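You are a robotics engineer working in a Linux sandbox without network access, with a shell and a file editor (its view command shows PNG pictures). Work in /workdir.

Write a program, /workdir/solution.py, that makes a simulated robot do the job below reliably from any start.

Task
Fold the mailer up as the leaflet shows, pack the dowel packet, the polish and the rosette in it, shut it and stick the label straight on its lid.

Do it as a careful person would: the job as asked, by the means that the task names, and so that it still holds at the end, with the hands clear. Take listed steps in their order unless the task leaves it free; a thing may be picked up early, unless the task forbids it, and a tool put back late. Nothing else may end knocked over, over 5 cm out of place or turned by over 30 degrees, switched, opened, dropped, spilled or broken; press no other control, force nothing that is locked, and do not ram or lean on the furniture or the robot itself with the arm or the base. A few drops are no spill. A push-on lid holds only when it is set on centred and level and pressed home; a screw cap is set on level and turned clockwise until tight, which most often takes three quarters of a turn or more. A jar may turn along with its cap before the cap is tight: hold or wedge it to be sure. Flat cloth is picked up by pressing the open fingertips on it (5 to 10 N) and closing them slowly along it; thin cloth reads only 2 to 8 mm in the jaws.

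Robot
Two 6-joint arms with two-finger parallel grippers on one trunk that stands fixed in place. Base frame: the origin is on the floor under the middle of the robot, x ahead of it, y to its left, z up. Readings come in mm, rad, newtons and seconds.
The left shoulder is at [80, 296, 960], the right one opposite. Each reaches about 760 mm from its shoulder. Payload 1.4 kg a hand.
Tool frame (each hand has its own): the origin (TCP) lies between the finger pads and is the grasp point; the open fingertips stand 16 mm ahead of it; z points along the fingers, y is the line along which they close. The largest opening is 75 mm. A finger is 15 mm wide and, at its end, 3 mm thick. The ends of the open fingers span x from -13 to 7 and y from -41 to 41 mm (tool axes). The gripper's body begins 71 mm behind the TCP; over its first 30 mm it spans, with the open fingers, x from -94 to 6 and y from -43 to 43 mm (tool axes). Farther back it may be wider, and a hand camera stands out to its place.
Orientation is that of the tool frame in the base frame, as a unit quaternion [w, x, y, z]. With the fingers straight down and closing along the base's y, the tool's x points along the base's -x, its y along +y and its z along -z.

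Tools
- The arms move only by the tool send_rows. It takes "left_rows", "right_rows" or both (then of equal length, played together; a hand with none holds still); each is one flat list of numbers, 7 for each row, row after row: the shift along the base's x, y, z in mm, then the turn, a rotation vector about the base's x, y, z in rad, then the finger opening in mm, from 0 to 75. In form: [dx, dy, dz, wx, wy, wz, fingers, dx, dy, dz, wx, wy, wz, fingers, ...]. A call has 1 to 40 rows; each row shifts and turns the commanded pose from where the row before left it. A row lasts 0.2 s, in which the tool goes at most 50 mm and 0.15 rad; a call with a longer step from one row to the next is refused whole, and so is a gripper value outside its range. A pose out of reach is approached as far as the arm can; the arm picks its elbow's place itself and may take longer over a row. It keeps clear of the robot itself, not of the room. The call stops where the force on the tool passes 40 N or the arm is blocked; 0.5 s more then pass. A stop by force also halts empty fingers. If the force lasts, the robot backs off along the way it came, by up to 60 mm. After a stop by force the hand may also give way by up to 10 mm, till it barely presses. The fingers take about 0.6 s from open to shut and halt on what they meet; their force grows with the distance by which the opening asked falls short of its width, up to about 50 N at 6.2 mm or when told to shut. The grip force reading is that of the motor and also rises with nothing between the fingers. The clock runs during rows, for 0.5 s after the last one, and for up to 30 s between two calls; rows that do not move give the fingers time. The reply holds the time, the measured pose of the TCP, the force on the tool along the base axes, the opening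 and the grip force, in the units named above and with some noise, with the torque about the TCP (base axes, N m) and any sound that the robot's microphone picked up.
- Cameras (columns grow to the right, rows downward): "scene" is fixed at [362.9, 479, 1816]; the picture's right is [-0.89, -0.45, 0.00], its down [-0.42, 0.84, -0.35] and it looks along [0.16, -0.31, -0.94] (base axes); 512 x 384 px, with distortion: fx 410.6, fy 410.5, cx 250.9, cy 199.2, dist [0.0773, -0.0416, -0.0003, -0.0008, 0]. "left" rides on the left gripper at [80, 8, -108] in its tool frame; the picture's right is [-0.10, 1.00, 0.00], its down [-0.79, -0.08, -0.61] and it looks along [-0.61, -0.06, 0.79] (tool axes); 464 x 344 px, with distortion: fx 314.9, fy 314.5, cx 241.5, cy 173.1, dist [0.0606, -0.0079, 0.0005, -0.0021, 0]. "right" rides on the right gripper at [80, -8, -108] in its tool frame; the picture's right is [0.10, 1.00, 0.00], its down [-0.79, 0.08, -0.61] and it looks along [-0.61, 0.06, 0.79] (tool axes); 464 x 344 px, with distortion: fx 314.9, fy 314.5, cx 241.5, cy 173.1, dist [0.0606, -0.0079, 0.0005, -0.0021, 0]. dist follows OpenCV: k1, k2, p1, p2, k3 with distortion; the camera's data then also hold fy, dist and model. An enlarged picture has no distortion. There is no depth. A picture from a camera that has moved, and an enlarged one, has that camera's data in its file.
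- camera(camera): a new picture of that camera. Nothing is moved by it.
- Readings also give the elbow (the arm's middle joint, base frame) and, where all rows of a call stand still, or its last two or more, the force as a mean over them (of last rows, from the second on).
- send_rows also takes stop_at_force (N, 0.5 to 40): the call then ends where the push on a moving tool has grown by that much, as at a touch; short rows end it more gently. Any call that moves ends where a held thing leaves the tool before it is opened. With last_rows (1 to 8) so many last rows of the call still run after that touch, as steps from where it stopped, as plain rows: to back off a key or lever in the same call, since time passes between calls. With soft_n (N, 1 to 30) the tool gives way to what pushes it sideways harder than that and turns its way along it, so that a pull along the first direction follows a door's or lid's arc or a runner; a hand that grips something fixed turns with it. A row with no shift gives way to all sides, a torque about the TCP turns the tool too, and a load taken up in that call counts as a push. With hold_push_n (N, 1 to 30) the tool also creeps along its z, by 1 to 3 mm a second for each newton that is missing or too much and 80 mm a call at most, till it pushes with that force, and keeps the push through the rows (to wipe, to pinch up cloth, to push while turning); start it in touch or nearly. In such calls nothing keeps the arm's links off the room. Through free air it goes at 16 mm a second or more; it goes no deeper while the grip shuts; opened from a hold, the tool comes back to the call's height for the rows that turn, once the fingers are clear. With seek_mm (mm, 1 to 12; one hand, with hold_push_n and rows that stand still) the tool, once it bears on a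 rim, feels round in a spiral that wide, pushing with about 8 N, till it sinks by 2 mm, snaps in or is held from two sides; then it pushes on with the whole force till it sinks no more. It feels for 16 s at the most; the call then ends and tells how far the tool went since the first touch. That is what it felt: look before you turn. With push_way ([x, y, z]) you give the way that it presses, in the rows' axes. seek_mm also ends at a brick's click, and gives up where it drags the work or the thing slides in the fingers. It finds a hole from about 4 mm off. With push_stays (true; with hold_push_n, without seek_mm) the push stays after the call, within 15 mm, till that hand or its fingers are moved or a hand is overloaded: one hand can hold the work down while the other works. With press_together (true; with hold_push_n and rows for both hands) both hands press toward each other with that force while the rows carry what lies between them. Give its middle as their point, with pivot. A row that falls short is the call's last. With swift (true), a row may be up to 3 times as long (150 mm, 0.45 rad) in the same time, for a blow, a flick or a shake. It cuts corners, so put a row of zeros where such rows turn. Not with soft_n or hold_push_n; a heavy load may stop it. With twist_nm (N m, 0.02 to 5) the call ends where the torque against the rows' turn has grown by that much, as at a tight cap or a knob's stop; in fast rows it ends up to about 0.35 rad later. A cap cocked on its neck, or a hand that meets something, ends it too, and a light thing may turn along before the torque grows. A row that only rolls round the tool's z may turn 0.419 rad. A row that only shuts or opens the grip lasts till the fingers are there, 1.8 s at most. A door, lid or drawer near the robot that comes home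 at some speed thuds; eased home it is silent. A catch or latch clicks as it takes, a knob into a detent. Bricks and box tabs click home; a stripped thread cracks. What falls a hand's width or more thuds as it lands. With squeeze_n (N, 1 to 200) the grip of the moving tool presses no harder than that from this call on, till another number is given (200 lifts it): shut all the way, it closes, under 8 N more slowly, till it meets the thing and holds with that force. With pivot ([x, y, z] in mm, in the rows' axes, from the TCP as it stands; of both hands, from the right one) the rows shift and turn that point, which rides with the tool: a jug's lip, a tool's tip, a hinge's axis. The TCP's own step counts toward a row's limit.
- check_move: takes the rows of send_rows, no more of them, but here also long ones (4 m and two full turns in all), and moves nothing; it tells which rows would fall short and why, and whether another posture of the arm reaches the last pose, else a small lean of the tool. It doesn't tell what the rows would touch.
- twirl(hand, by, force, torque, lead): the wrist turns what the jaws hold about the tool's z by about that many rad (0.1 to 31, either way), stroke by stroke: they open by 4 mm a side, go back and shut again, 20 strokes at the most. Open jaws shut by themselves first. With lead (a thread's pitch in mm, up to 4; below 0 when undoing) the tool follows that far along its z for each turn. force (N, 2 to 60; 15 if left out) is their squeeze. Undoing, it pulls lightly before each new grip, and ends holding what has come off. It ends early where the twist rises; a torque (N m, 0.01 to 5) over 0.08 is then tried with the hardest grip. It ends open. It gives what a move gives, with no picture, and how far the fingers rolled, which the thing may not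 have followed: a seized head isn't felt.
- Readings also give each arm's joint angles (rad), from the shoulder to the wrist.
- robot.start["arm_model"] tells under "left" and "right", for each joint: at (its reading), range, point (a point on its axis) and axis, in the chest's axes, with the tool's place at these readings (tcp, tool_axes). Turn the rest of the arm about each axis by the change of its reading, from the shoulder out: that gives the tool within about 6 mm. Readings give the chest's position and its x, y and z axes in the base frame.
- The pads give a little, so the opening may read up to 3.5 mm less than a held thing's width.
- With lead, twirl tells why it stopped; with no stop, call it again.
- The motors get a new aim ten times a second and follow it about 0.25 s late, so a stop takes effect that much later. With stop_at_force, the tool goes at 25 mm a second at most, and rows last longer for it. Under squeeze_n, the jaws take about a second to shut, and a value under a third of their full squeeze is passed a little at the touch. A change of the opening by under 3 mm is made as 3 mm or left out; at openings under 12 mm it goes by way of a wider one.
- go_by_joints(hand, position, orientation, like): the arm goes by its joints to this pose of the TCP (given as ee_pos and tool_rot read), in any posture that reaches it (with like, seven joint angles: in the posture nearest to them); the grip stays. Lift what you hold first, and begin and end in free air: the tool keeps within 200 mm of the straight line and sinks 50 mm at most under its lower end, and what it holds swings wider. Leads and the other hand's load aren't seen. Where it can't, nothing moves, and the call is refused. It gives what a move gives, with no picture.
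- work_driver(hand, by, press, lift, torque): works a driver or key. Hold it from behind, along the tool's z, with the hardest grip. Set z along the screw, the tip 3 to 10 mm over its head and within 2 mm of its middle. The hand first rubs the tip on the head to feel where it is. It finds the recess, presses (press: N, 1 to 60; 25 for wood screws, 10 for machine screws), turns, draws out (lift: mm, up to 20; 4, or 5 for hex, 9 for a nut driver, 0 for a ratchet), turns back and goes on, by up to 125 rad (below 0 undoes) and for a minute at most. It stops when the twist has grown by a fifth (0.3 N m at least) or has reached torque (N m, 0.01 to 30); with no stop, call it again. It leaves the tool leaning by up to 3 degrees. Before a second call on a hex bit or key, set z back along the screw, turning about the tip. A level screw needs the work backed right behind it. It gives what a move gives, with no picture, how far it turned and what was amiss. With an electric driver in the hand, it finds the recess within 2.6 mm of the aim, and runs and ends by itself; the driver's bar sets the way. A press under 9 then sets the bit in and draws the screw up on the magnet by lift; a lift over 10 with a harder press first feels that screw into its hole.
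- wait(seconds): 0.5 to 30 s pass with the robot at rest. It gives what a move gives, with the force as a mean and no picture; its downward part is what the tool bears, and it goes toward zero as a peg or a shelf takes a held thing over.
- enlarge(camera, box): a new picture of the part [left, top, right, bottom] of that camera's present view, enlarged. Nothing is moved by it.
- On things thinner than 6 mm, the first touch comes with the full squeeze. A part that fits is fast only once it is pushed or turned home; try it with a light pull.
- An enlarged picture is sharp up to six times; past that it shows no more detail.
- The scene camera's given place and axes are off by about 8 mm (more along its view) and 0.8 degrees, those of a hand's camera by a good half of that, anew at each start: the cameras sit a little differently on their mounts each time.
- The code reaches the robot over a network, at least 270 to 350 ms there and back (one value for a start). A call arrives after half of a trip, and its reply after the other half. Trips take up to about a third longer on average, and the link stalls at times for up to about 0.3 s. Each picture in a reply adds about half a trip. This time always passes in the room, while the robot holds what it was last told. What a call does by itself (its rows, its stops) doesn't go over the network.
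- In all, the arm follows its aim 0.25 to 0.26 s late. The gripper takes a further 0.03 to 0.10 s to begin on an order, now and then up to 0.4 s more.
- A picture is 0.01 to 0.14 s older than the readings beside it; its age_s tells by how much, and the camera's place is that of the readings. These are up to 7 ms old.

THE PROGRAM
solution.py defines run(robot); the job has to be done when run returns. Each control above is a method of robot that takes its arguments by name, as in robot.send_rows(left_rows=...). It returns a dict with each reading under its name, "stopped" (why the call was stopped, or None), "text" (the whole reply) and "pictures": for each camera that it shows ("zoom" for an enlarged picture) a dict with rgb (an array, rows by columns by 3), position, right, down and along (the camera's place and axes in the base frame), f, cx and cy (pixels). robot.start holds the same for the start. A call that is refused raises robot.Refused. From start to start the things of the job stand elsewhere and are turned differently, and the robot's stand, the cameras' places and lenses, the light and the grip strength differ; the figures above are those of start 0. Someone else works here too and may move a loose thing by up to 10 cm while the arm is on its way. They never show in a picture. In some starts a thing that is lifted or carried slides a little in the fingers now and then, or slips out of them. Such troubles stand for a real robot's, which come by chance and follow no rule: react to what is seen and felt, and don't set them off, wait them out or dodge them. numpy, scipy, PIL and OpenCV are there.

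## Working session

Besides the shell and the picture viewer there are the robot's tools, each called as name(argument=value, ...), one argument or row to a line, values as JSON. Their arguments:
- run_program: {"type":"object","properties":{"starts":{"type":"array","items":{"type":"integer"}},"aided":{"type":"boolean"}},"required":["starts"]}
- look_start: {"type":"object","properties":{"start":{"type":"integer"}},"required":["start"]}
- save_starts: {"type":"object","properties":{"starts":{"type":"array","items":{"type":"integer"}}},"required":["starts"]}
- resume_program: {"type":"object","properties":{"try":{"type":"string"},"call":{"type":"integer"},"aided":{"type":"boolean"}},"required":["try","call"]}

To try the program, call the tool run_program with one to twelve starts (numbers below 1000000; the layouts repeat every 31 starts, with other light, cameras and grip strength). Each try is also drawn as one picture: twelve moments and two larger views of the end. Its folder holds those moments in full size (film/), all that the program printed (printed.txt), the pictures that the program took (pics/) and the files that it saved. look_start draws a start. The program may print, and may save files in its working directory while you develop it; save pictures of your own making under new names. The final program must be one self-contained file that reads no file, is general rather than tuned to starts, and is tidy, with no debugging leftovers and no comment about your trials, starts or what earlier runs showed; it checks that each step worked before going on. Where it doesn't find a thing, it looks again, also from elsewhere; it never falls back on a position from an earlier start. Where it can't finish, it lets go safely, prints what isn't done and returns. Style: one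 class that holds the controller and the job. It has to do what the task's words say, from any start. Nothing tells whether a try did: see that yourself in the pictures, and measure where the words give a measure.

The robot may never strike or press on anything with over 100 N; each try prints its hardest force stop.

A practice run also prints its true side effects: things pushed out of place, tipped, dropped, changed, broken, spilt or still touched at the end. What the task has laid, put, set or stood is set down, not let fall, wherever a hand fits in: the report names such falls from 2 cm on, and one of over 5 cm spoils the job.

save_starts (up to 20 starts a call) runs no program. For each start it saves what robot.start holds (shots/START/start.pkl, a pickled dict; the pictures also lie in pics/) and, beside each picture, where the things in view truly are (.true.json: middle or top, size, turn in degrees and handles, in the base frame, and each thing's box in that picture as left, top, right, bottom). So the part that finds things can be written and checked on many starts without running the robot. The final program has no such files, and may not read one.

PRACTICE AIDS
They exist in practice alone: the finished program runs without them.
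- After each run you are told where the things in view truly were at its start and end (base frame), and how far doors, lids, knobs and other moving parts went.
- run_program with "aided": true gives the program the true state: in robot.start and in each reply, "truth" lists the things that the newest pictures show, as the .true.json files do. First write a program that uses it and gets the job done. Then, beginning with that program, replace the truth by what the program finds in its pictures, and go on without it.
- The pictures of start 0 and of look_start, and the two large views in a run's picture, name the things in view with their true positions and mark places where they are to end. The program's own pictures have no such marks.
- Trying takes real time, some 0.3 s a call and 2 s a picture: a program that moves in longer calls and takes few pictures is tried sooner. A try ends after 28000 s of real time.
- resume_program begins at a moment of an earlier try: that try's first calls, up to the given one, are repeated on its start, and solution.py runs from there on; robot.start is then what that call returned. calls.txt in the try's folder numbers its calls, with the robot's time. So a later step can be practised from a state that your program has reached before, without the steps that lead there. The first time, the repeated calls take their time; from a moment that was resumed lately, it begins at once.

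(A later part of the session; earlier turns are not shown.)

```bash
cd /workdir/dev; wc -l src/*.py; cat src/60_fold.py
```

```text
   478 src/10_head.py
   391 src/20_arm.py
   254 src/30_vision.py
   154 src/40_find.py
   173 src/45_inspect.py
   280 src/50_plan.py
   403 src/60_fold.py
   391 src/70_do.py
   320 src/80_job.py
  2844 total

    # ---------------------------------------------------------------- the ways of the fingers

    @staticmethod
    def base_area(xs=(-70, 70), ys=(-36, 36)):
        return [(*xs, *ys, 0)]

    @staticmethod
    def side_areas(angles):
        """Where the side walls can be held down while they lie flat."""
        return [(s * inner, s * outer, -38, 38, drawback) for side, s in SIDES.items()
                for inner, outer, drawback, bend in ((105, 136, 2, 30), (162, 190, 3, 8))
                if angles[f"{side} outer wall"] < 6 and bend_of(angles, side) < bend]

    def holds(self, angles, areas, front=False):
        """The kinds of holds for the other hand: a press on some areas and, once a side wall is locked, a clamp."""
        held = [side for side in SIDES if locked(angles, side)]
        return [self.presses(areas)] + ([self.clamps(held, front)] if held else [])

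    @staticmethod
    def scoop_way(name, across, tilt, lean, flip):
        """The pad of an open finger catches the far edge of a row of flat panels and lifts them round a crease."""
        panel = PANELS[name]
        push, reach = -panel["out"], ROWS[name][1]
        R = pusher(push, tilt, lean, flip)
        hinge = (panel["hinge"] + across * panel["axis"] + flip * 35 * R[:, 1]) * [1, 1, 0] + sole(R, 70) * Z
        way = [stop(hinge - (reach + 5) * push + height * Z, R, 70) for height in (40, 0)]
        for angle in np.linspace(0, 42, 6):
            tipped = turn(panel["axis"], angle)
            force = tipped @ (5 * push + (angle > 0) * panel["moment"] / reach * Z)
            way.append(stop(hinge - reach * tipped @ push, R, 70, {name: angle}, force))
        return way

    def lift_work(self, angles, name):
        choices = [(abs(lean) / 8 + (tilt - 5) / 6, across, tilt, lean, flip) for across, tilt, lean, flip in
                   product((-27, 27), (5, 14), (-24, -12, 0, 12, 24), (1, -1))]
        work = self.lay_out(angles, [name], partial(self.scoop_way, name), choices, self.presses(self.base_area()))
        lower = -np.sign(work["R"][:, 1, 2, 1:2]) * 35 * work["R"][:, 1, :, 1]
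        return dict(work, foot=work["tip"][:, 1] + lower)

    def crease_work(self, angles, side):
        """The shut fingers raise a side wall, bend its upper part over the ears and press that down outside them."""
        s, names = SIDES[side], [f"{side} {part}" for part in ("outer wall", "wall top", "inner wall")]
        # The three creases' angles, the fingertips' distance from the last one, and their push.
        marks = [(92, 20, 6, 34, 1.5), (92, 38, 8, 36, 2), (92, 56, 10, 34, 2), (92, 72, 10, 28, 2), (90, 84, 10, 26, 2.5),
                 (74, 72, 8, 23, 1.5), (60, 84, 10, 22, 2), (46, 98, 10, 22, 2.5), (32, 110, 10, 22, 2.5),
                 (17, 122, 10, 22, 3), (2, 138, 10, 22, 3)]

        def script(across, tilt, lean, flip):
            way = self.swing_way(angles, names[0], 88, -s * across, (tilt, -10), lean, flip)
            R = pusher(-s * X, 17, lean, flip)
            for *folds, reach, push in marks:
                folds = dict(zip(names, folds))
                tip, normal = touching({**angles, **folds}, names[2], vec(s * (153 + reach), across, 0), R, 0)
                way.append(stop(tip, R, 0, folds, push * normal))
            return way + [stop(tip - 25 * normal, R), stop(tip - 25 * normal + 25 * s * X + 20 * Z, R)]

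        choices = [(lean / 10 + (45 - tilt) / 5 + abs(y) / 12, y, tilt, -s * lean, flip) for y, tilt, lean, flip in
                   product((-24, -12, 0), (45, 35), (5, 15, 25, 35, 45), (1, -1))]
        return self.lay_out(angles, row_and_ears(side), script, choices, *self.holds(angles, self.base_area((-10 * s, -70 * s))))

    @staticmethod
    def swing_marks(name, rest, top):
        """The angles to which a row of panels is pushed, how far out, and the angles at which its crease would rest.

        A finger that slides inward under load folds the lid rather than the back wall, so it eases off while it does."""
        _, length, far, near = ROWS[name]
        end = max(92, rest + 25) if name == "back wall" else top
        angles = rest + (end - rest) * np.linspace(0, 1, int((end - rest) / 14) + 3) ** 1.2
        reaches = np.interp(angles - rest, (0, 24), (length - 13, far))
        if name == "front wall":
            reaches = np.interp(angles - rest, (14, 40), (max(far, length + 1 - length * sin(min(rest, 90)) / 1.3), far))
        if name != "back wall":
            return list(zip(angles, reaches + np.interp(angles, (75, 120), (0, near - far)), repeat(rest)))
        eased = max(sprung(end), rest)
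        return [*zip(angles, reaches, repeat(rest)), (eased + 24, (far + near) / 2, eased),
                *zip(np.linspace(eased + 18, top, 7), repeat(near), repeat(eased))]

    def swing_way(self, angles, name, top, across, tilts, lean, flip):
        """The shut fingers go under the end of a raised row of panels and push it round its first crease."""
        panel, way, (last, length, *_) = PANELS[name], [], ROWS[name]
        for angle, reach, rest in self.swing_marks(name, angles.get(name, 0), top):
            point = (panel["hinge"] + across * panel["axis"] + reach * panel["out"]) * [1, 1, 0]
            chain = [n for n in PANELS[last]["chain"]
                     if name in PANELS[n]["chain"] and (point - PANELS[n]["hinge"]) @ panel["out"] > 0]
            R = pusher(-panel["out"], np.interp(angle, (45, 130), tilts), lean, flip)
            push = spring(name, rest, angle) / (reach + 3)
            folds = {**bowed(angles, chain[:-1], point, push), name: angle, **({"front wall": angle} if name == "base" else {})}
            tip, normal = touching({**angles, **folds}, chain[0], point, R, 0)
            tip[2] = max(tip[2], 1.5 + sole(R))
            way.append(stop(tip, R, 0, folds, push * normal))
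        first, rest = way[0], angles.get(name, 0)
        outside = first["tip"] + np.interp(rest, (15, 60), (max(26, length / 10), 14)) * panel["out"] + 14 * max(-cos(rest), 0) * Z
        outside[2] = max(outside[2] - 10 * (length > 150), 1.5 + sole(first["R"]))
        return [stop(outside + 45 * Z + 8 * panel["out"], first["R"]), stop(outside, first["R"])] + way

    def swing_work(self, angles, name, top, areas=None):
        areas = areas or self.side_areas(angles) + ([] if top > 130 else self.base_area())
        offsets = (-75, -30, 30, 75) if name == "front wall" else (-64, -30, 30, 64)
        choices = [(abs(lean) / 10 + abs(tilts[0] - 45) / 5, across, tilts, lean, flip) for across, tilts, lean, flip in
                   product(offsets, ((45, 45), (45, 20), (35, 0)), (-35, -15, 0, 15, 35), (1, -1))]
        return self.lay_out(angles, [name], partial(self.swing_way, angles, name, top), choices, self.presses(areas))

    def tip_work(self, angles):
        """No finger gets under the short front wall, so that is held down while all the rest is tipped up by its far end."""
        work = self.swing_work({**angles, "front wall": 0}, "base", 64, [(s * 16, s * 82, -92, -66, 0) for s in (1, -1)] + [(-70, 70, -82, -66, 0)])
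        return dict(work, force=0 * work["force"])

    def tug_work(self, angles):
        """A push may fold the lid instead of a back wall that is still uncreased, so that is pulled up by the tuck.

        The jaws straddle the tuck's end, lift it till it lies along them, and pinch it."""
        wall, lid, hinge = angles["back wall"], angles["lid"], PANELS["back wall"]["hinge"]

        def script(across, first, lag, lean, flip):
            def pinch(back, bent, opening=0.0, pull=0.0):
                slope = max(first, back + bent - lag)
                folds, R = {"back wall": back, "lid": bent, "tuck": slope - back - bent}, pusher(-Y, 90 - slope, lean, flip)
                tip = placed({**angles, **folds}, "tuck", vec(across, 226, CARD / 2))
                outward = unit((tip - hinge) * [0, 1, 1])
                return stop(tip + flip * opening / 2 * R[:, 1], R, opening, folds, pull * (1.5 * outward + cross(X, outward)))

            lift = max(first - wall - lid, 0) / 2
            way = [pinch(wall + lift, lid + lift, opening) for opening in (24, 0)]
            way += [pinch(angle, lid + 14 - lag / 4, pull=1) for angle in np.linspace(wall + lift, 68, 6)[1:]]
            way.append(pinch(sprung(68), lid))
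            R = way[0]["R"]
            end = placed(angles, "tuck", vec(across, 251.7, 0)) + 30 * flip * R[:, 1]
            low = max(-26, 1.5 + sole(R, 60) - end[2])
            entry = [stop(end + vec(0, y, z), R, 60) for y, z in ((24, 35), (14, low), (-20, low))]
            return entry + way + [{**way[-1], "opening": 50, "tip": way[-1]["tip"] - 45 * way[-1]["R"][:, 2]}]

        choices = [(abs(lean) / 15 + abs(first - 42) / 5 + (lag - 6) / 10, -lean * across, first, lag, lean, flip)
                   for across, first, lag, lean, flip in
                   product((-0.5, 0.7), (34, 42, 52), (6, 28), (-50, -35, -15, 15, 35, 50), (1, -1))]
        return self.lay_out(angles, ["back wall"], script, choices, self.presses(self.side_areas(angles) + self.base_area()))

    @staticmethod
    def upright(angles):
        """How far the back wall may rise without bringing the wings into the way of a side wall that is still straight."""
        straight = any(bend_of(angles, side) < 55 for side in SIDES)
        return max(89 - 0.53 * angles["lid"], 80) if straight else 90

    def lean_work(self, angles):
        """A lid that leans over the tray is pushed back: its back wall gives way or, once that is locked, its own crease."""
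        held, tries = [side for side in SIDES if locked(angles, side)], self.tries["lean the lid back"]
        ends = (angles["back wall"] - 4, -17 - 5 * tries) if held else (self.upright(angles) - 5, angles["lid"] - 3 - 4 * tries)

        def script(across, tilt, lean, flip):
            R, way = pusher(Y, tilt, lean, flip), []
            for share in np.linspace(-0.1, 1, 7):
                folds = {name: angles[name] + share * (end - angles[name]) for name, end in zip(("back wall", "lid"), ends)}
                tip, normal = touching({**angles, **folds}, "tuck", vec(across, 230, CARD), R, 0)
                way.append(stop(tip, R, 0, folds, min(abs(2 * share), 1) * normal * (1.1 if held else 0.7)))
            return [stop(way[0]["tip"] - 14 * Y - back * R[:, 2], R) for back in (45, 0)] + way

        choices = [(abs(lean) / 12 + abs(across) / 40 + abs(tilt - 40) / 15, across, tilt, lean, flip) for across, tilt, lean, flip in
                   product((-45, 0, 45), (25, 40, 55), (-45, -30, -15, 0, 15, 30, 45), (1, -1))]
        return self.lay_out(angles, ["lid"], script, choices, *self.holds(angles, self.base_area() + self.side_areas(angles), True))

    def seat_work(self, angles, side):
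        """The shut fingers press on the top of a double wall whose tab has not clicked."""
        def script(tilt, lean, flip):
            R = pusher(Y, tilt, lean, flip)
            tip = vec(SIDES[side] * 89.7 - 5 * np.sign(lean), -5, 56 + sole(R))
            return [stop(tip + 45 * Z, R), stop(tip, R, force=-14 * Z), stop(tip + 45 * Z, R)]

        choices = [(abs(tilt) / 10 + abs(lean) / 4, tilt, lean, flip)
                   for tilt, lean, flip in product(range(-15, 46, 15), range(-30, 31, 15), (1, -1))]
        return self.lay_out(angles, ["base"], script, choices)

    def upright_work(self, angles, name):
        """A creased wall that has been pushed back is pushed upright: the back wall by way of a wing of its lid."""
        if name == "front wall":
            return self.swing_work(angles, name, 93)

        def script(side, tilt, lean, flip):
            R, way = pusher(-Y, tilt, -SIDES[side] * lean, flip), []
            for angle in np.linspace(angles[name] - 3, self.upright(angles) - 0.5, 6):
                tip, normal = touching({**angles, name: angle}, f"{side} wing", vec(SIDES[side] * 106, 165, 0), R, 0)
                way.append(stop(tip, R, 0, {name: angle}, 0.4 * normal))
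            return [stop(way[0]["tip"] + 10 * Y - back * R[:, 2], R) for back in (45, 0)] + way

        choices = [(abs(lean - 50) / 10, side, tilt, lean, flip)
                   for side, tilt, lean, flip in product(SIDES, (-10, 5, 20, 35), (20, 35, 50, 65), (1, -1))]
        return self.lay_out(angles, [name], script, choices, self.presses(self.base_area() + self.side_areas(angles)))

    @staticmethod
    def flap_way(angles, name, top, along, reach, lever, gives, slope, veer, roll):
        """The shut fingers sweep an ear or a wing round toward the panel that bears it, which gives way a little."""
        panel, rest, wall = PANELS[name], angles[name], PANELS[name]["parent"]
        point, inward = vec(panel["hinge"][0], along, 0) + reach * panel["out"], -PANELS[wall]["out"]
        way = []
        for angle in np.linspace(rest, top, 10):
            give = np.interp(angle - rest, (0, 15), (0, 1)) * np.interp(angle, (20, 90, 150), gives)
            folds = {name: angle, wall: angles[wall] + give}
            R = tool_axes(-panel["out"] * cos(slope) - Z * sin(slope), inward) @ turn(Z, roll)
            R = turn(cross(panel["out"], inward), np.interp(angle, (30, 130), veer)) @ R
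            tip, normal = touching({**angles, **folds}, name, point, R, 0)
            way.append(stop(tip, R, 0, folds, normal * spring(name, rest, angle) / lever))
        first = way[0]
        outside = first["tip"] + 10 * (panel["out"] * sin(rest) - inward * cos(rest))
        return [stop(outside - back * first["R"][:, 2], first["R"]) for back in (55, 0)] + way

    @staticmethod
    def flap_choices(slopes, veers):
        return [(abs(slope - slopes[2]) / 15 + abs(veer[0] - veers[0][0]) / 10 + (roll % 180 > 0), slope, veer, roll)
                for slope, veer, roll in product(slopes, veers, range(0, 360, 45))]

    def ear_work(self, angles, name):
        script = partial(self.flap_way, angles, name, 158, 1.05 * PANELS[name]["hinge"][1], 31, 31, (6, 0, -10))
        choices = self.flap_choices((30, 42, 55, 70), ((0, 0), (0, 30), (-20, -20), (-20, 10), (15, 35)))
        return self.lay_out(angles, [name], script, choices, *self.holds(angles, self.base_area() + self.side_areas(angles)))

    def wing_work(self, angles, name):
        """The fingers come from the front and begin on the wing's edge, for the lid yields first to a push nearer in."""
        script = partial(self.flap_way, angles, name, 163, 149, 31, 26, (10, 0, -17))
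        choices = self.flap_choices((15, 23, 31, 42), ((42, 42), (42, 25), (52, 52), (35, 55), (32, 32)))
        cards = [card_points({**pushed_back(angles), name: angle}) for angle in np.linspace(angles[name], 163, 10)]
        return dict(self.lay_out(angles, [name], script, choices), holds=self.clear_of([self.clamps(SIDES, True)], cards))

    def roll_work(self, angles, side):
        """One finger raises a creased side wall and backs it, while the other pushes its inner part over and down."""
        s, names = SIDES[side], [f"{side} {part}" for part in ("outer wall", "wall top", "inner wall")]
        outer, top, inner = (angles[name] for name in names)
        # The two upper creases' angles, the pad's distance from the last one, the hand's least tilt, the push.
        steps = [*np.linspace((top, inner, 36, 10, 0), (80, 70, 41, 10, 2.3), 6),
                 (76, 86, 38, 5, 2.4), (68, 104, 32, 0, 2.4), (64, 116, 27, 0, 2.4)]

        def script(across, flatter, lean, flip):
            way, steep = [], np.interp(top + inner, (55, 80), (60, 50)) - flatter
            for angle in np.linspace(outer - 3, 89, 5):
                R = pusher(-s * X, np.interp(angle, (40, 80), (45, steep)), lean, flip)
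                pad, normal = touching({**angles, names[0]: angle}, names[0], vec(s * 133, across, 0), R, -flip)
                way.append(stop(pad + flip * 37 * R[:, 1], R, 74, {names[0]: angle}, normal * (angle - outer) / 35))
            for *folds, reach, least, push in steps:
                folds, point = dict(zip(names, (89, *folds))), vec(s * (153 + reach), across, 0)
                x, _, z = placed({**angles, **folds}, names[2], point)
                slant = max(least, heading((96 - s * x, z - 41)))
                R = pusher(-s * X, slant, lean, flip)
                pad, normal = touching({**angles, **folds}, names[2], point, R, flip)
                opening = (max(95 - s * pad[0], 0) + 1) / cos(slant)
                way.append(stop(pad - flip * opening / 2 * R[:, 1], R, opening, folds, normal * push - 2 * s * X))
            first = way[0]
            start = [stop(first["tip"] + 8 * s * X - back * first["R"][:, 2], first["R"], 74) for back in (50, 0)]
            return start + way + [stop(way[-1]["tip"] - 55 * R[:, 2], R, 24, folds)]

        choices = [(lean / 14 + abs(y) / 12 + flatter / 2, y, flatter, -s * lean, flip) for y, flatter, lean, flip in
                   product((-24, -12, -4, 4, 12, 20), (0, 5), (5, 15, 25, 35, 43, 51), (1, -1))]
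        return self.lay_out(angles, row_and_ears(side), script, choices, *self.holds(angles, self.base_area((-10 * s, -70 * s))))

    def tuck_work(self, angles, top):
        """While the other hand holds the lid, the shut fingers push the tuck round, at first by its edge."""
        rest = angles["tuck"]

        def script(across, tilt, lean, flip):
            R, way = pusher(Y, tilt, lean, flip), []
            for angle in np.linspace(rest, top, 9):
                tip, normal = touching({**angles, "tuck": angle}, "tuck", vec(across, np.interp(angle - rest, (0, 30), (237, 241.5)), 0), R, 0)
                way.append(stop(tip, R, 0, {"tuck": angle}, normal * spring("tuck", rest, angle) / 25))
            outside = way[0]["tip"] - 10 * unit(way[0]["force"])
            return [stop(outside + back * (Z - 0.4 * R[:, 2]), R) for back in (35, 0)] + way

        choices = [(abs(lean) / 10 + abs(across) / 20 + abs(tilt - 35) / 4, across, tilt, lean, flip) for across, tilt, lean, flip in
                   product((-30, 0, 30), (20, 28, 35, 45), (-30, -15, 0, 15, 30), (1, -1))]
        return self.lay_out(angles, ["tuck"], script, choices, self.clamps(lid=panel_frames(angles)["lid"]))

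    def enter_work(self, angles):
        """With the mailer propped, the fingers straddle the tuck's crease, squeeze it past the front wall and press the lid home."""
        lid, tuck = angles["lid"], angles["tuck"]
        seat = np.clip(lid + 12, 40, 50)
        # The lid's and the tuck's angles, the front pad's distance from their crease, the tilt, the jaws' slack, the push.
        marks = [(lid, tuck, 29.5, 0, 2, 0, 0), ((lid + seat) / 2, tuck + 31, 33, 0, 5.3, 1.1, -2.1),
                 (seat + 4, 65, 38.5, 2, 0.4, -0.6, -1.2), (seat + 5.5, 108, 33.5, seat - 2, 3.8, 1.8, -1.2),
                 *((angle, 108, 33.5, angle - 1.5, 3.8, 1.9, -1.4) for angle in (seat / 2 + 32, 60, 71))]

        def script(across, least, most, lean, flip):
            way, corner = [], -7 * abs(sin(lean))
            for *folds, reach, tilt, slack, ahead, up in marks:
                folds, R = dict(zip(("lid", "tuck"), folds)), pusher(Y, np.clip(tilt, least, most), lean, flip)
                frames, closing = panel_frames({**angles, **folds}), flip * R[:, 1]
                (top, on_top), (front, on_front) = frames["lid"], frames["tuck"]
                pad = front @ vec(across, 204 + reach, 0) + on_front
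                opening = min((on_top - pad) @ top[:, 2] / (closing @ top[:, 2]) + slack, 73)
                way.append(stop(pad + opening / 2 * closing + corner * R[:, 2], R, opening, folds, vec(0, ahead, up)))
            back = (pad + opening * closing - on_top) @ top
            for *folds, tilt, opening, share in [(74, 102, 50, 38, 0.5), (77, 100, 38, 44, 1), (84, 95, 28, 52, 1),
                                                 (91, 90, 25, 52, 1)]:
                folds, R = dict(zip(("lid", "tuck"), folds)), pusher(Y, tilt, lean, flip)
                tip = placed({**angles, **folds}, "lid", back + share * (vec(across, 184, 0) - back))
                way.append(stop(tip + R @ vec(0, -flip * opening / 2, corner), R, opening, folds, vec(0, -0.6, -3)))
            return [stop(way[0]["tip"] + height * Z, pusher(Y, max(tilt, least), lean, flip), way[0]["opening"])
                    for height, tilt in ((45, 12), (18, 0))] + way

        choices = [(lean ** 2 / 40 + least / 2 + (70 - most) / 2, 0, least, most, lean, flip)
                   for least, most, lean, flip in product((0, 10), (70, 62, 55), (-20, -10, 0, 10, 20), (1, -1))]
        return self.lay_out(angles, ["lid", "front wall"], script, choices, self.props())

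    def home_work(self, angles):
        """Both fingertips press the lid home near its front edge."""
        def script(across, tilt, flip):
            R, way = pusher(X, 0, tilt, flip), []
            for angle, push in zip(np.linspace(angles["lid"] - 2, 91, 5), (0, 3, 4, 4, 6)):
                tip = placed({**angles, "lid": angle}, "lid", vec(across, 184, 0)) + sole(R) * Z
                way.append(stop(tip, R, 28, {"lid": angle}, -push * Z))
            return [stop(way[0]["tip"] + height * Z, R, 28) for height in (45, 10)] + way

        choices = [(abs(tilt) / 10 + abs(across) / 10, across, tilt, flip)
                   for across, tilt, flip in product((-25, 0, 25), range(-45, 46, 15), (1, -1))]
        return self.lay_out(angles, ["lid"], script, choices)

    def grips(self, name):
        """Headings and leans in which the right hand can take a thing off the table, with their room to spare."""
        thing, (length, width, _) = self.things[name], THINGS[name]
        found = np.array(list(product(thing["yaw"] + np.arange(0, 360, 90 if width else 15), range(10, 61, 5))))
        tips, Rs = (np.array(part) for part in zip(*(grip_pose(thing["middle"] * [1, 1, 0] + TABLE * Z, *grip) for grip in found)))
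        q, slack = self.solve("right", np.stack([tips, tips + 70 * Z], 1), Rs[:, None])
        self.map_room(without=name)
        gaps = self.gaps(self.balls("right", q, 72.0), *self.surroundings("right")[:2]) + 9 * (np.arange(len(RADII)) < 6)
        self.map_room()
        spare = np.minimum(gaps.min((1, 2)), 60 * slack.min(1) - 3)
        return found[spare > 2], np.minimum(spare[spare > 2], 10)

    def pack_work(self, angles, name):
        """The right hand, leaning away from the lid, sets a thing down in the tray, clear of what is packed."""
        (length, width, height), (grips, spare), rng = THINGS[name], self.grips(name), np.random.default_rng(2)
        if not len(grips):
            raise Failure(f"the {name} is out of reach")
        card, packed = cKDTree(card_points(angles)), cKDTree(np.concatenate([[1e3 * Z], *self.packed.values()]))

        def script(x, y, heading, lean, grip, yaw):
            tip, R = grip_pose(vec(x, y, CARD + 1 + length / 2 * abs(sin(lean - grip[1]))), heading, lean)
            opening = (length if abs(cos(yaw - heading)) > 0.5 or not width else width) + 9
            return [stop(tip + share * (Z - lean / 90 * Y), R, opening) for share in (95, 65, 40, 20, 0)]

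        choices, (corner, outward) = [], np.array(SPOTS[name])
        for n in rng.integers(len(grips), size=1500):
            *offset, heading, lean = rng.normal((0, 0, 0, grips[n, 1]), (4, 3, 9 if width else 20, 8))
            yaw = heading + self.things[name]["yaw"] - grips[n, 0]
            x, y = corner + offset - outward * block((0, 0), THINGS[name], yaw)[:, :2].max(0)
            settings = x, y, heading, lean, grips[n], yaw
            way, body = script(*settings), block((x, y), THINGS[name], yaw) + (CARD - TABLE) * Z
            balls = np.array([s["tip"] + (HAND[:, :3] + np.outer(HAND[:, 3], Y) * s["opening"] / 2) @ s["R"].T for s in way])
            over_floor = balls[..., 2] > 15
            gap = min((card.query(balls)[0] - HAND[:, 4])[over_floor].min(), (packed.query(balls)[0] - HAND[:, 4]).min() + 3,
                      packed.query(body)[0].min() - 3, *(np.r_[73, 50] - body[:, :2].max(0)), *(body[:, :2].min(0) + [73, 41]))
            if gap > 0 and abs(lean - grips[n, 1]) < 16:
                choices.append((15 - 2 * min(gap, 5) - spare[n] / 2 + abs(lean - grips[n, 1]) / 5 + np.hypot(*offset) / 2
                                + bool(width) * abs(heading) / 4, *settings))
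        if not choices:
            raise Failure(f"there is no room for the {name}")
        return dict(self.lay_out(angles, ["base"], script, sorted(choices, key=lambda choice: choice[0])[:120]), hands={"right": True})

    def peel_way(self, tilt, lean, flip):
        """The fingertips' places on their way round the label's free end and up off the feeder, and the hand's axes."""
        middle, yaw = self.label
        inward = -turn(Z, yaw) @ X
        marks = np.array([(-45, 45), (-30, 0), (0, 0), (3, 9), (9, 24), (15, 38), (21, 52), (21, 85)])
        return middle + (LABEL[1] / 2 - OVERHANG) * inward + marks @ [inward, Z], pusher(inward, tilt, lean, flip)

    @staticmethod
    def lay_way(side, grip, reach=OVERHANG, aside=0.0, skew=0.0):
        """The label's far edge goes onto the lid, the rest is lowered round that edge, and the open jaws draw back."""
        ahead, R = side * Y, pusher(side * Y, 52, grip[1] + skew, grip[2])
        far = LABEL_SPOT + LABEL[1] / 2 * ahead - aside * cross(Z, ahead)
        tips = [far + reach * (Z * sin(slope) - ahead * cos(slope)) + height * Z
                for slope, height in ((38, 60), (38, 22), (38, 0), (23, 0), (11, 0), (3, 0))]
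        opened = tips[-1] + 8 * grip[2] * R[:, 1]
        return [stop(tip, R) for tip in tips] + [stop(opened - back * ahead + up * Z, R, 16)
                                                 for back, up in ((0, 0), (45, 4), (65, 45))]

    def label_grips(self):
        """The grips in which a hand can take the label off its feeder: their drawbacks, their hands and their settings."""
        found = []
        for hand in SIDES:
            around = self.surroundings(hand)[:2]
            for grip in product((44, 52, 60, 68, 76), (-32, -20, -10, 0, 10, 20, 32), (1, -1)):
                q, slack = self.solve(hand, *self.peel_way(*grip))
                spare = min(self.gaps(self.balls(hand, q, 34.0), *around)[:, 22:].min(), 80 * slack.min() - 4, 10)
                if spare > 0:
                    found.append((10 - spare + abs(grip[0] - 52) / 4 + grip[1] ** 2 / 100, hand, grip))
        return found

    def label_work(self, angles, grips):
        """A hand lays the label on the lid, from the front or from behind, and the other presses on it."""
        if not grips:
            raise Failure("the label is out of reach")
        x, y, z = LABEL_SPOT
        choices = [(drawback, side, grip) for drawback, _, grip in grips for side in (1, -1)]
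        hands = {hand: np.repeat([grip[1] == hand for grip in grips], 2) for _, hand, _ in grips}
        holds = self.presses([(x - 22, x + 22, y - 28, y + 28, 0)], z)
        return dict(self.lay_out(angles, ["base"], self.lay_way, choices, holds), hands=hands, unheld=5)

    def dab_work(self, angles, middle):
        """Both fingertips press the label down, from one end to the other."""
        def script(side, lean, flip):
            R = pusher(X, 0, lean, flip)
            dabs = [stop(middle + side * y * Y + sole(R) * Z, R, 28, force=-5 * Z) for y in (30, 10, -10, -30)]
            return [stop(dabs[0]["tip"] + 45 * Z, R, 28), *dabs, stop(dabs[-1]["tip"] + 45 * Z, R, 28)]

        choices = [(abs(lean) / 10 + (side < 0), side, lean, flip)
                   for side, lean, flip in product((1, -1), range(-45, 46, 15), (1, -1))]
        return self.lay_out(angles, ["base"], script, choices)
```

```bash
cd /workdir/dev; cat src/70_do.py
```

```text
    # ---------------------------------------------------------------- working on the card

    def at(self, tip, R=None, opening=None, force=None, **_):
        """A stop for a move, from its values in the box's frame."""
        M, origin = box_frame(self.place)
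        pushes = force is not None and force.any()
        return origin + M @ tip, None if R is None else M @ R, opening, M @ force if pushes else None

    def tip(self, hand):
        M, origin = box_frame(self.place)
        return (self.pose(hand)[0] - origin) @ M

    def touch_down(self, hand, tip, force=5.0):
        """Lower the fingers till they bear on what lies at about this place; tells how much higher they are."""
        self.move(hand, self.at(tip + 8 * Z), step=12, exact=3)
        self.move(hand, self.at(tip + 3 * Z), exact=1.2)
        self.move(hand, self.at(tip, force=-0.6 * force * Z), self.at(tip, force=-force * Z))
        self.st(hand, "touch")
        return (self.tip(hand)[2] - tip[2]) * Z

    def take_hold(self, hand, hold, force):
        """Press the mailer down with a force or, with none, clamp it or prop it."""
        tip = hold["tip"]
        if force:
            for most in (force, 0.75 * force, 0.6 * force):
                self.move(hand, self.at(tip + 5 * Z), step=12, exact=2.5)
                if self.move(hand, *(self.at(tip, force=-share * most * Z) for share in (0, 0.3, 0.6, 1)), step=6):
                    return
            raise Failure(f"the {hand} hand cannot hold the mailer down")
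        if hold["opening"] == CLAMP:
            if self.move(hand, self.at(tip), step=12, exact=1.5):
                self.move(hand, (None, None, 0), rest=2)
            if not 0.8 < self.width(hand) < 15:
                raise Failure(f"the {hand} hand missed its hold")
            self.clamped = hand, self.pose(hand), self.place
        else:
            self.move(hand, self.at(tip + 10 * Y), step=12, exact=1.5)
            self.move(hand, self.at(tip), step=3, rest=2)

    def keep_up(self):
        """A hand that clamps the mailer gives way to a push on it, and the mailer with it."""
        if self.clamped:
            hand, (rest, rest_axes), place = self.clamped
            held, axes = self.pose(hand)
            spin = np.degrees(log(axes @ rest_axes.T)[2])
            self.place = (held + turn(Z, spin) @ (place - rest)) * [1, 1, 0] + (place[2] + spin) * Z

    def let_go(self, hand, hold):
        self.keep_up()
        self.clamped = None
        if hold[0]["opening"] == CLAMP:
            self.move(hand, (None, None, CLAMP), rest=1)
        self.move(hand, self.at(hold[0]["tip"] + 4 * Z), self.at(**hold[1]), step=12)

    def follow(self, hand, way, extra=None):
        """Go along a way stop by stop, adding to an extra push where the fingers lag; tells how many stops were reached."""
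        extra = 0 * Z if extra is None else extra
        for i, s in enumerate(way):
            for again in (True, False):
                free = self.move(hand, self.at(**{**s, "force": s["force"] + extra}), step=12)
                self.keep_up()
                self.st(hand, f"{[round(a) for a in s['folds'].values()]} plan {s['force'].round(1)} extra {extra.round(1)}" + (f" held {(self.place - self.clamped[2]).round()}" if self.clamped else ""))
                self.watch()
                lag = s["tip"] - self.tip(hand)
                if np.linalg.norm(lag) > (26 if again else 17) - 4 * (not free):
                    return i
                J = box_frame(self.place)[0].T @ self.true_pose(hand, self.aim[hand])[2][:3]
                extra[:] = limited(extra + 0.7 * np.linalg.solve(J / STIFFNESS @ J.T + 0.3 * np.eye(3), lag), 3)
                if np.linalg.norm(lag) < (3 if s is way[-1] or not free else 12):
                    break
        return len(way)

    def swing(self, hand, way):
        self.move(hand, self.at(**way[1]), step=12, exact=1.5)
        reached = self.follow(hand, way[2:])
        self.peek()
        self.retrace(hand, way[:reached + 3])

    def tug(self, hand, way):
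        self.move(hand, self.at(**way[1]), step=12, exact=1.5)
        self.move(hand, *(self.at(**s) for s in way[2:4]), step=10, exact=2)
        self.st(hand, "lifted")
        self.watch()
        self.move(hand, self.at(**way[4]), step=4, rest=3)
        self.st(hand, "pinched")
        self.watch()
        if self.width(hand) > 0.8:
            for s in way[5:-2]:
                self.move(hand, self.at(**s), step=10)
                self.st(hand, f"{[round(a) for a in s['folds'].values()]} plan {s['force'].round(1)}")
                self.watch()
            self.peek()
            self.move(hand, *(self.at(**{**s, "force": None}) for s in (way[-4], way[-2])), step=10)
        tip, R = self.pose(hand)
        self.move(hand, (None, None, 50), rest=1)
        self.move(hand, (tip - 45 * R[:, 2],))

    def sweep(self, hand, way):
        """Push a stiff flap round, the harder the less it yields."""
        place, extra = self.place, 0 * Z
        self.move(hand, self.at(**way[1]), step=12, exact=1.5)
        self.move(hand, self.at(way[2]["tip"]))
        for i, s in enumerate(way[3:], 3):
            push = unit(s["force"])
            spin = cross(unit(way[i - 1]["force"]), push)
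            extra, outward = exp(spin) @ extra, unit(cross(push, spin))
            for _ in range(4):
                self.move(hand, self.at(**{**s, "force": s["force"] + extra}), step=12)
                self.keep_up()
                lag = cross(unit(spin), cross(s["tip"] - self.tip(hand), unit(spin)))
                self.st(hand, f"{[round(a) for a in s['folds'].values()]} plan {s['force'].round(1)} extra {extra.round(1)} lag {lag @ push:.1f}/{np.linalg.norm(lag):.1f} held {(self.place - place).round()}")
                self.watch()
                extra = limited(extra + 0.12 * lag - outward * max((extra + 0.12 * lag) @ outward - 0.8, 0), 4)
                if lag @ push < 3:
                    break
            if lag @ push < -13:
                return self.move(hand, self.at(self.tip(hand) - 60 * s["R"][:, 2]), step=10)
            if lag @ push > 10:
                break
        self.peek()
        self.place = place
        self.retrace(hand, way[:i + 1])

    def retrace(self, hand, way):
        """Go back along a way, so that the card springs back gently."""
        self.move(hand, *(self.at(**{**s, "force": None}) for s in way[-2::-1]), step=25)

    def crease(self, hand, way):
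        self.move(hand, self.at(**way[1]), step=12, exact=1.5)
        reached = self.follow(hand, way[2:-2])
        if reached < len(way) - 7:
            return self.retrace(hand, way[:reached + 3])
        self.move(hand, *(self.at(**s) for s in way[-2:]), step=10)
        self.peek()

    def roll(self, hand, way):
        """The jaws rise as they close on the double wall, so that its tab clears the base."""
        self.move(hand, self.at(**way[1]), step=12, exact=1.5)
        inward, clicks = np.sign(way[6]["force"]) * X, self.clicks
        reached = self.follow(hand, way[2:6] + shifted(way[6:7], 6 * inward))
        way = shifted(way, np.clip((self.tip(hand) - way[6]["tip"]) @ inward - 1, -2, 5) * inward)
        reached += self.follow(hand, way[7:-4]) if reached == 5 else 0
        if reached >= len(way) - 7:
            self.move(hand, *(self.at(**s) for s in way[-4:-1]), step=2.5, rest=1, squeeze_n=25)
            if self.latch(hand, way[-2]["tip"] - 5 * Z, clicks):
                self.latched.add("left" if inward[0] > 0 else "right")
        tip, R = self.pose(hand)
        self.move(hand, (tip, None, min(self.width(hand) * 1.6, 74)), (tip - 58 * R[:, 2],), step=8)

    def latch(self, hand, spot, clicks):
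        """Pinch a double wall, rub it down with a light grip and ease off, till its tab clicks; tells whether it has."""
        for squeeze in (30, 200, 200, 200, 200, 200):
            self.move(hand, (None, None, 0), rest=4, squeeze_n=squeeze)
            self.keep_up()
            self.st(hand, "pinched")
            self.peek()
            tip, width = self.tip(hand), self.width(hand)
            if width > 27:
                break
            for press in (6, 12, 16, 20) if width < 13 else ():
                self.move(hand, self.at(tip, force=-press * Z), rest=2, step=3, squeeze_n=8)
                self.st(hand, "rubbed down")
                if self.tip(hand)[2] < max(tip[2] - 7, 12) or self.clicks > clicks:
                    break
            self.move(hand, self.at(self.tip(hand)), (None, None, width + 6), step=1.5, rest=2)
            self.st(hand, "eased")
            if self.clicks > clicks:
                return width < 20
            self.move(hand, self.at(spot, None, width + 9), step=3)
        return False

    def scoop(self, hand, way):
        """If the pad slips off the edge, it ends too far in, and it tries again."""
        inward = unit(way[2]["force"])
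        for _ in range(3):
            level = self.touch_down(hand, way[1]["tip"])
            self.move(hand, self.at(way[2]["tip"] + level, force=1.3 * way[2]["force"] - 3 * Z), step=3, rest=2)
            self.st(hand, "loaded")
            self.move(hand, *(self.at(**s) for s in shifted(way[2:], level)), step=5, rest=2)
            self.st(hand, "up")
            self.peek()
            slipped = (self.tip(hand) - way[-1]["tip"]) @ inward > 13
            self.move(hand, self.at(way[-1]["tip"]), self.at(way[-1]["tip"] - 25 * inward), step=8)
            if not slipped:
                return
            self.move(hand, self.at(way[0]["tip"] - 15 * inward))

    def squeeze_in(self, hand, way):
        """Take the tuck past the front wall, keeping up with the mailer as it yields; tells how far it has, or None."""
        extra, shift, i = 0 * Z, 0 * Z, 3
        for look in range(10 * (self.follow(hand, way[:4], extra) == 4)):
            shift, tuck = self.wedged(hand, shift, way[i]["folds"])
            lag = way[i]["tip"] + shift - self.tip(hand)
            shift, i = shift - lag * X, i + (np.linalg.norm(lag[1:]) < 4 + look / 3)
            if tuck > 75 and i == len(way):
                return shift
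            if tuck <= 75 or not self.follow(hand, shifted([way[i]], shift), extra):
                break
        return None

    def enter(self, hand, way):
        """One finger keeps the lid down while the other lets go of the tuck; if that stays inside, the lid is pressed home."""
        self.move(hand, self.at(**way[1]), step=12, exact=1.5)
        shift = self.squeeze_in(hand, way[2:9])
        if shift is not None and self.follow(hand, shifted(way[9:11], shift)) and self.wedged(hand, shift, way[10]["folds"])[1] > 86:
            self.follow(hand, shifted(way[11:], shift))
            self.move(hand, self.at(way[-1]["tip"] + shift, force=-6 * Z), rest=3)
            self.peek()
        self.move(hand, self.at(self.tip(hand), None, 70), self.at(self.tip(hand) + vec(0, -8, 25)), step=6)
        self.move(hand, self.at(**{**way[0], "opening": 70}))

    def press_home(self, hand, way):
        self.move(hand, self.at(**way[1]), step=12, exact=1.5)
        self.follow(hand, way[2:])
        self.ajar = self.tip(hand)[2] > way[-1]["tip"][2] + 8
        self.peek()
        self.retrace(hand, way)

    def fetch(self, name, grip):
        """Take a thing off the table with the right hand, unless it has been moved; tells whether it is held."""
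        middle = self.things[name]["middle"]
        tip, R = grip_pose(middle * [1, 1, 0] + TABLE * Z, *grip)
        self.go("right", tip + 70 * Z, R, 75)
        self.move("right", (tip + 38 * Z,), exact=2)
        pic = self.look("right")
        seen = self.find_things(pic).get(name)
        aside = np.linalg.norm(cross(unit(seen["middle"] - pic["at"]), middle - pic["at"])) if seen else np.inf
        self.note("before", name, aside, seen and ((seen["middle"] - middle).round(1), seen["match"]))
        if aside < 10 or self.tries[f"pack the {name}"] % 3 == 2 and not 16 < aside < np.inf:
            self.move("right", (tip + 20 * Z,), (tip,), step=8, exact=2)
            self.st("right", "round it")
            if self.pose("right")[0][2] - tip[2] < 6:
                self.move("right", (None, None, 0), rest=3, squeeze_n=11)
                self.st("right", "gripped")
            if not self.holding(name):
                self.move("right", (None, None, 75), rest=1)
        self.move("right", (tip + 70 * Z,), step=10)
        return self.holding(name)

    def put_back(self, thing, grip):
        tip, R = grip_pose(thing["middle"] * [1, 1, 0] + TABLE * Z, *grip)
        self.go("right", tip + 70 * Z, R, load=28)
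        self.move("right", (tip,), step=8, exact=2)
        self.move("right", (None, None, 75), rest=2)
        self.move("right", (tip + 70 * Z,))

    def holding(self, name):
        return any(size and -6 < self.width("right") - size < 5 for size in THINGS[name][:2])

    def set_down(self, name, plan):
        """Carry a thing into the tray and let go of it, unless it has slipped from the fingers."""
        way, (x, y, *_, yaw) = plan["way"], plan["settings"][1:]
        self.go("right", *self.at(**way[0])[:2], load=28)
        self.refine("right")
        self.move("right", self.at(way[1]["tip"]), exact=1.5)
        if not self.holding(name):
            return
        for again in (True, True, False):
            self.move("right", *(self.at(s["tip"]) for s in way[2:]), step=8, exact=2)
            self.st("right", "down")
            if not again or not self.packed or self.tip("right")[2] < way[-1]["tip"][2] + 7:
                break
            # It has come down on what is packed already.
            away = min((vec(x, y) - point[:2] for points in self.packed.values() for point in points), key=np.linalg.norm)
            (x, y), way = (x, y) + 4 * unit(away), shifted(way, 4 * vec(*unit(away), 0))
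            self.move("right", self.at(way[2]["tip"]), step=8)
        self.peek()
        self.packed[name] = block((x, y), THINGS[name], yaw) + (CARD - TABLE) * Z
        self.move("right", (None, None, self.width("right") + 9), rest=3)
        self.move("right", *(self.at(s["tip"]) for s in way[-2::-1]), step=8)

    def peel(self, hand, grip):
        """Take the label by its free end and peel it off the feeder; tells whether it is off."""
        tips, R = self.peel_way(*grip)
        self.go(hand, tips[0], R, 34)
        self.move(hand, (tips[1],), exact=2)
        self.move(hand, (tips[2],), step=8, exact=1.5)
        self.move(hand, (tips[3], None, 0), step=2.2, rest=3)
        self.st(hand, "pinched")
        self.move(hand, *((tip,) for tip in tips[4:]), step=5)
        self.st(hand, "peeled")
        left = self.find_label(self.zoom(self.label[0], 330))
        return self.width(hand) > 0.15 or left is None or np.linalg.norm(left[0] - self.label[0]) > 10

    def lay(self, plan):
        """See how the label sits in the fingers and lay it on; the other hand keeps it down while the sticky finger leaves it."""
        hand, hold, (_, side, grip) = plan["hand"], plan["hold"], plan["settings"]
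        self.note("plan", hand, plan["settings"], plan["score"], hold[0]["tip"], hold[0]["R"][:, 2], hold[0]["R"][:, 1], hold[0]["opening"], plan["press"])
        self.go(hand, *self.at(**plan["way"][0])[:2], load=70)
        self.refine(hand)
        self.move(hand, self.at(**plan["way"][1]), exact=1.5)
        way = self.lay_way(side, grip, *self.held_label(hand, side))
        for s in way[1:6]:
            self.move(hand, self.at(**s), step=5, exact=None if s is way[5] else 1.5)
        self.carried = {}
        self.peek()
        try:
            self.go(OTHER[hand], *self.at(**hold[1])[:3])
            self.take_hold(OTHER[hand], hold[0], plan["press"])
            self.st(OTHER[hand], "hold")
            self.peek()
        finally:
            self.move(hand, self.at(**way[6]), step=3, rest=2)
            self.st(hand, "opened")
            self.move(hand, self.at(**way[7]), step=4)
            self.st(hand, "back")
            self.peek()
            self.move(hand, self.at(**way[8]))
        self.let_go(OTHER[hand], hold)

    def dab(self, hand, way):
        for s in way[1:-1]:
            self.move(hand, self.at(s["tip"] + 8 * Z), exact=3)
            self.move(hand, *(self.at(s["tip"], force=share * s["force"]) for share in (0, 0.6, 1)), step=4, rest=3)
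            self.st(hand, "dab")
            self.move(hand, self.at(s["tip"] + 12 * Z), step=6)
        self.move(hand, self.at(**way[-1]))

    def carry_out(self, plan, action):
        """One hand holds the card, if need be, while the other works."""
        hand, hold = plan["hand"], plan.get("hold")
        self.note("plan", hand, plan["settings"], plan["score"], *((hold[0]["tip"], hold[0]["R"][:, 2], hold[0]["R"][:, 1], hold[0]["opening"], plan["press"]) if hold else ()))
        self.park(*SIDES)
        if hold:
            self.go(OTHER[hand], *self.at(**hold[1])[:3])
            self.refine(OTHER[hand])
        try:
            if hold:
                self.take_hold(OTHER[hand], hold[0], plan["press"])
                self.st(OTHER[hand], "hold")
            self.go(hand, *self.at(**plan["way"][0])[:3])
            self.refine(hand)
            action(hand, plan["way"])
            self.park(hand)
        finally:
            if hold:
                self.let_go(OTHER[hand], hold)

    def find_slot(self, hand, tip):
        """Draw a finger over the base till it drops into a slot; the blank half follows it. Tells whether it has dropped."""
        out = np.sign(tip[0]) * X
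        start = tip - 9 * out + (0, 2, -2, 4, -4)[self.tries["slot"] % 5] * Y + CARD * Z
        start += self.touch_down(hand, start, 3)
        hop = (4.5 - 1.5 * (self.tries["slot"] % 3)) * out - 0.7 * limited(self.tip(hand) - start, 4)
        self.tries["slot"] += 1
        self.move(hand, self.at(start + 4 * Z), self.at(start + hop + 3 * Z), step=4, exact=1.2)
        for ahead in (0, 7, 14, 22, 31, 40):
            there = start + hop + ahead * out
            self.move(hand, self.at(there, force=(ahead > 0) * 0.5 * out - 1.8 * Z), self.at(there, force=-3 * Z), step=2, rest=1)
            self.st(hand, "rubbed")
            self.spy(hand)
            if start[2] - self.tip(hand)[2] > 1.7:
                self.tries["slot"] = 0
                return True
        return False

    def slide(self, hand, grip, path):
        """Take the mailer by a handle and slide it through a row of places."""
        tip, R, push = grip["tip"], grip["R"], grip["force"]
        clamped, behind = not push.any(), -14 * push * [1, 1, 0]
        self.park(OTHER[hand])
        self.go(hand, *self.at(tip + behind - 45 * R[:, 2], R, grip["opening"])[:3])
        self.refine(hand)
        if push[2]:
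            held, found = self.find_slot(hand, tip), self.tip(hand)
            self.place = self.place + (self.at(found)[0] - self.at(tip)[0]) * [1, 1, 0] * (1 if held else 0.5)
            tip = vec(*tip[:2], found[2])
        else:
            held = self.move(hand, self.at(tip + behind), step=12, exact=1.2)
        if held and clamped:
            self.move(hand, (None, None, 0), rest=2)
        path = uniform_filter1d(np.r_[[self.place], path[1:], path[-1:]], 3, axis=0, mode="nearest")
        for first in range(1, len(path), 4):
            if not held or self.width(hand) < 0.8 or push[2] and self.tip(hand)[2] > tip[2] + 2.2:
                break
            stops = []
            for place in path[first:first + 4]:
                before, middle, spin = self.at(tip)[0], self.at(BALANCE)[0], wrap(place[2] - self.place[2])
                self.place = place
                there, axes = self.at(tip, R)[:2]
                # A finger has play in a slot, so it turns ahead of the blank.
                ahead = turn(Z, 5 * np.tanh((cross(middle - there, self.at(BALANCE)[0] - middle)[2] + 270 * spin) / 500))
                stops.append((there, ahead @ axes, None, limited(there - before, 0.7) - 1.8 * Z) if push[2] else (there, axes))
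            self.move(hand, *stops, step=10)
            self.st(hand, "slid")
        if held:
            self.place = self.place + (self.pose(hand)[0] - self.at(tip)[0]) * [1, 1, 0]
        tip = self.tip(hand)
        self.move(hand, self.at(tip + behind, None, grip["opening"]), rest=1)
        self.move(hand, self.at(tip + behind - 35 * R[:, 2]))
```

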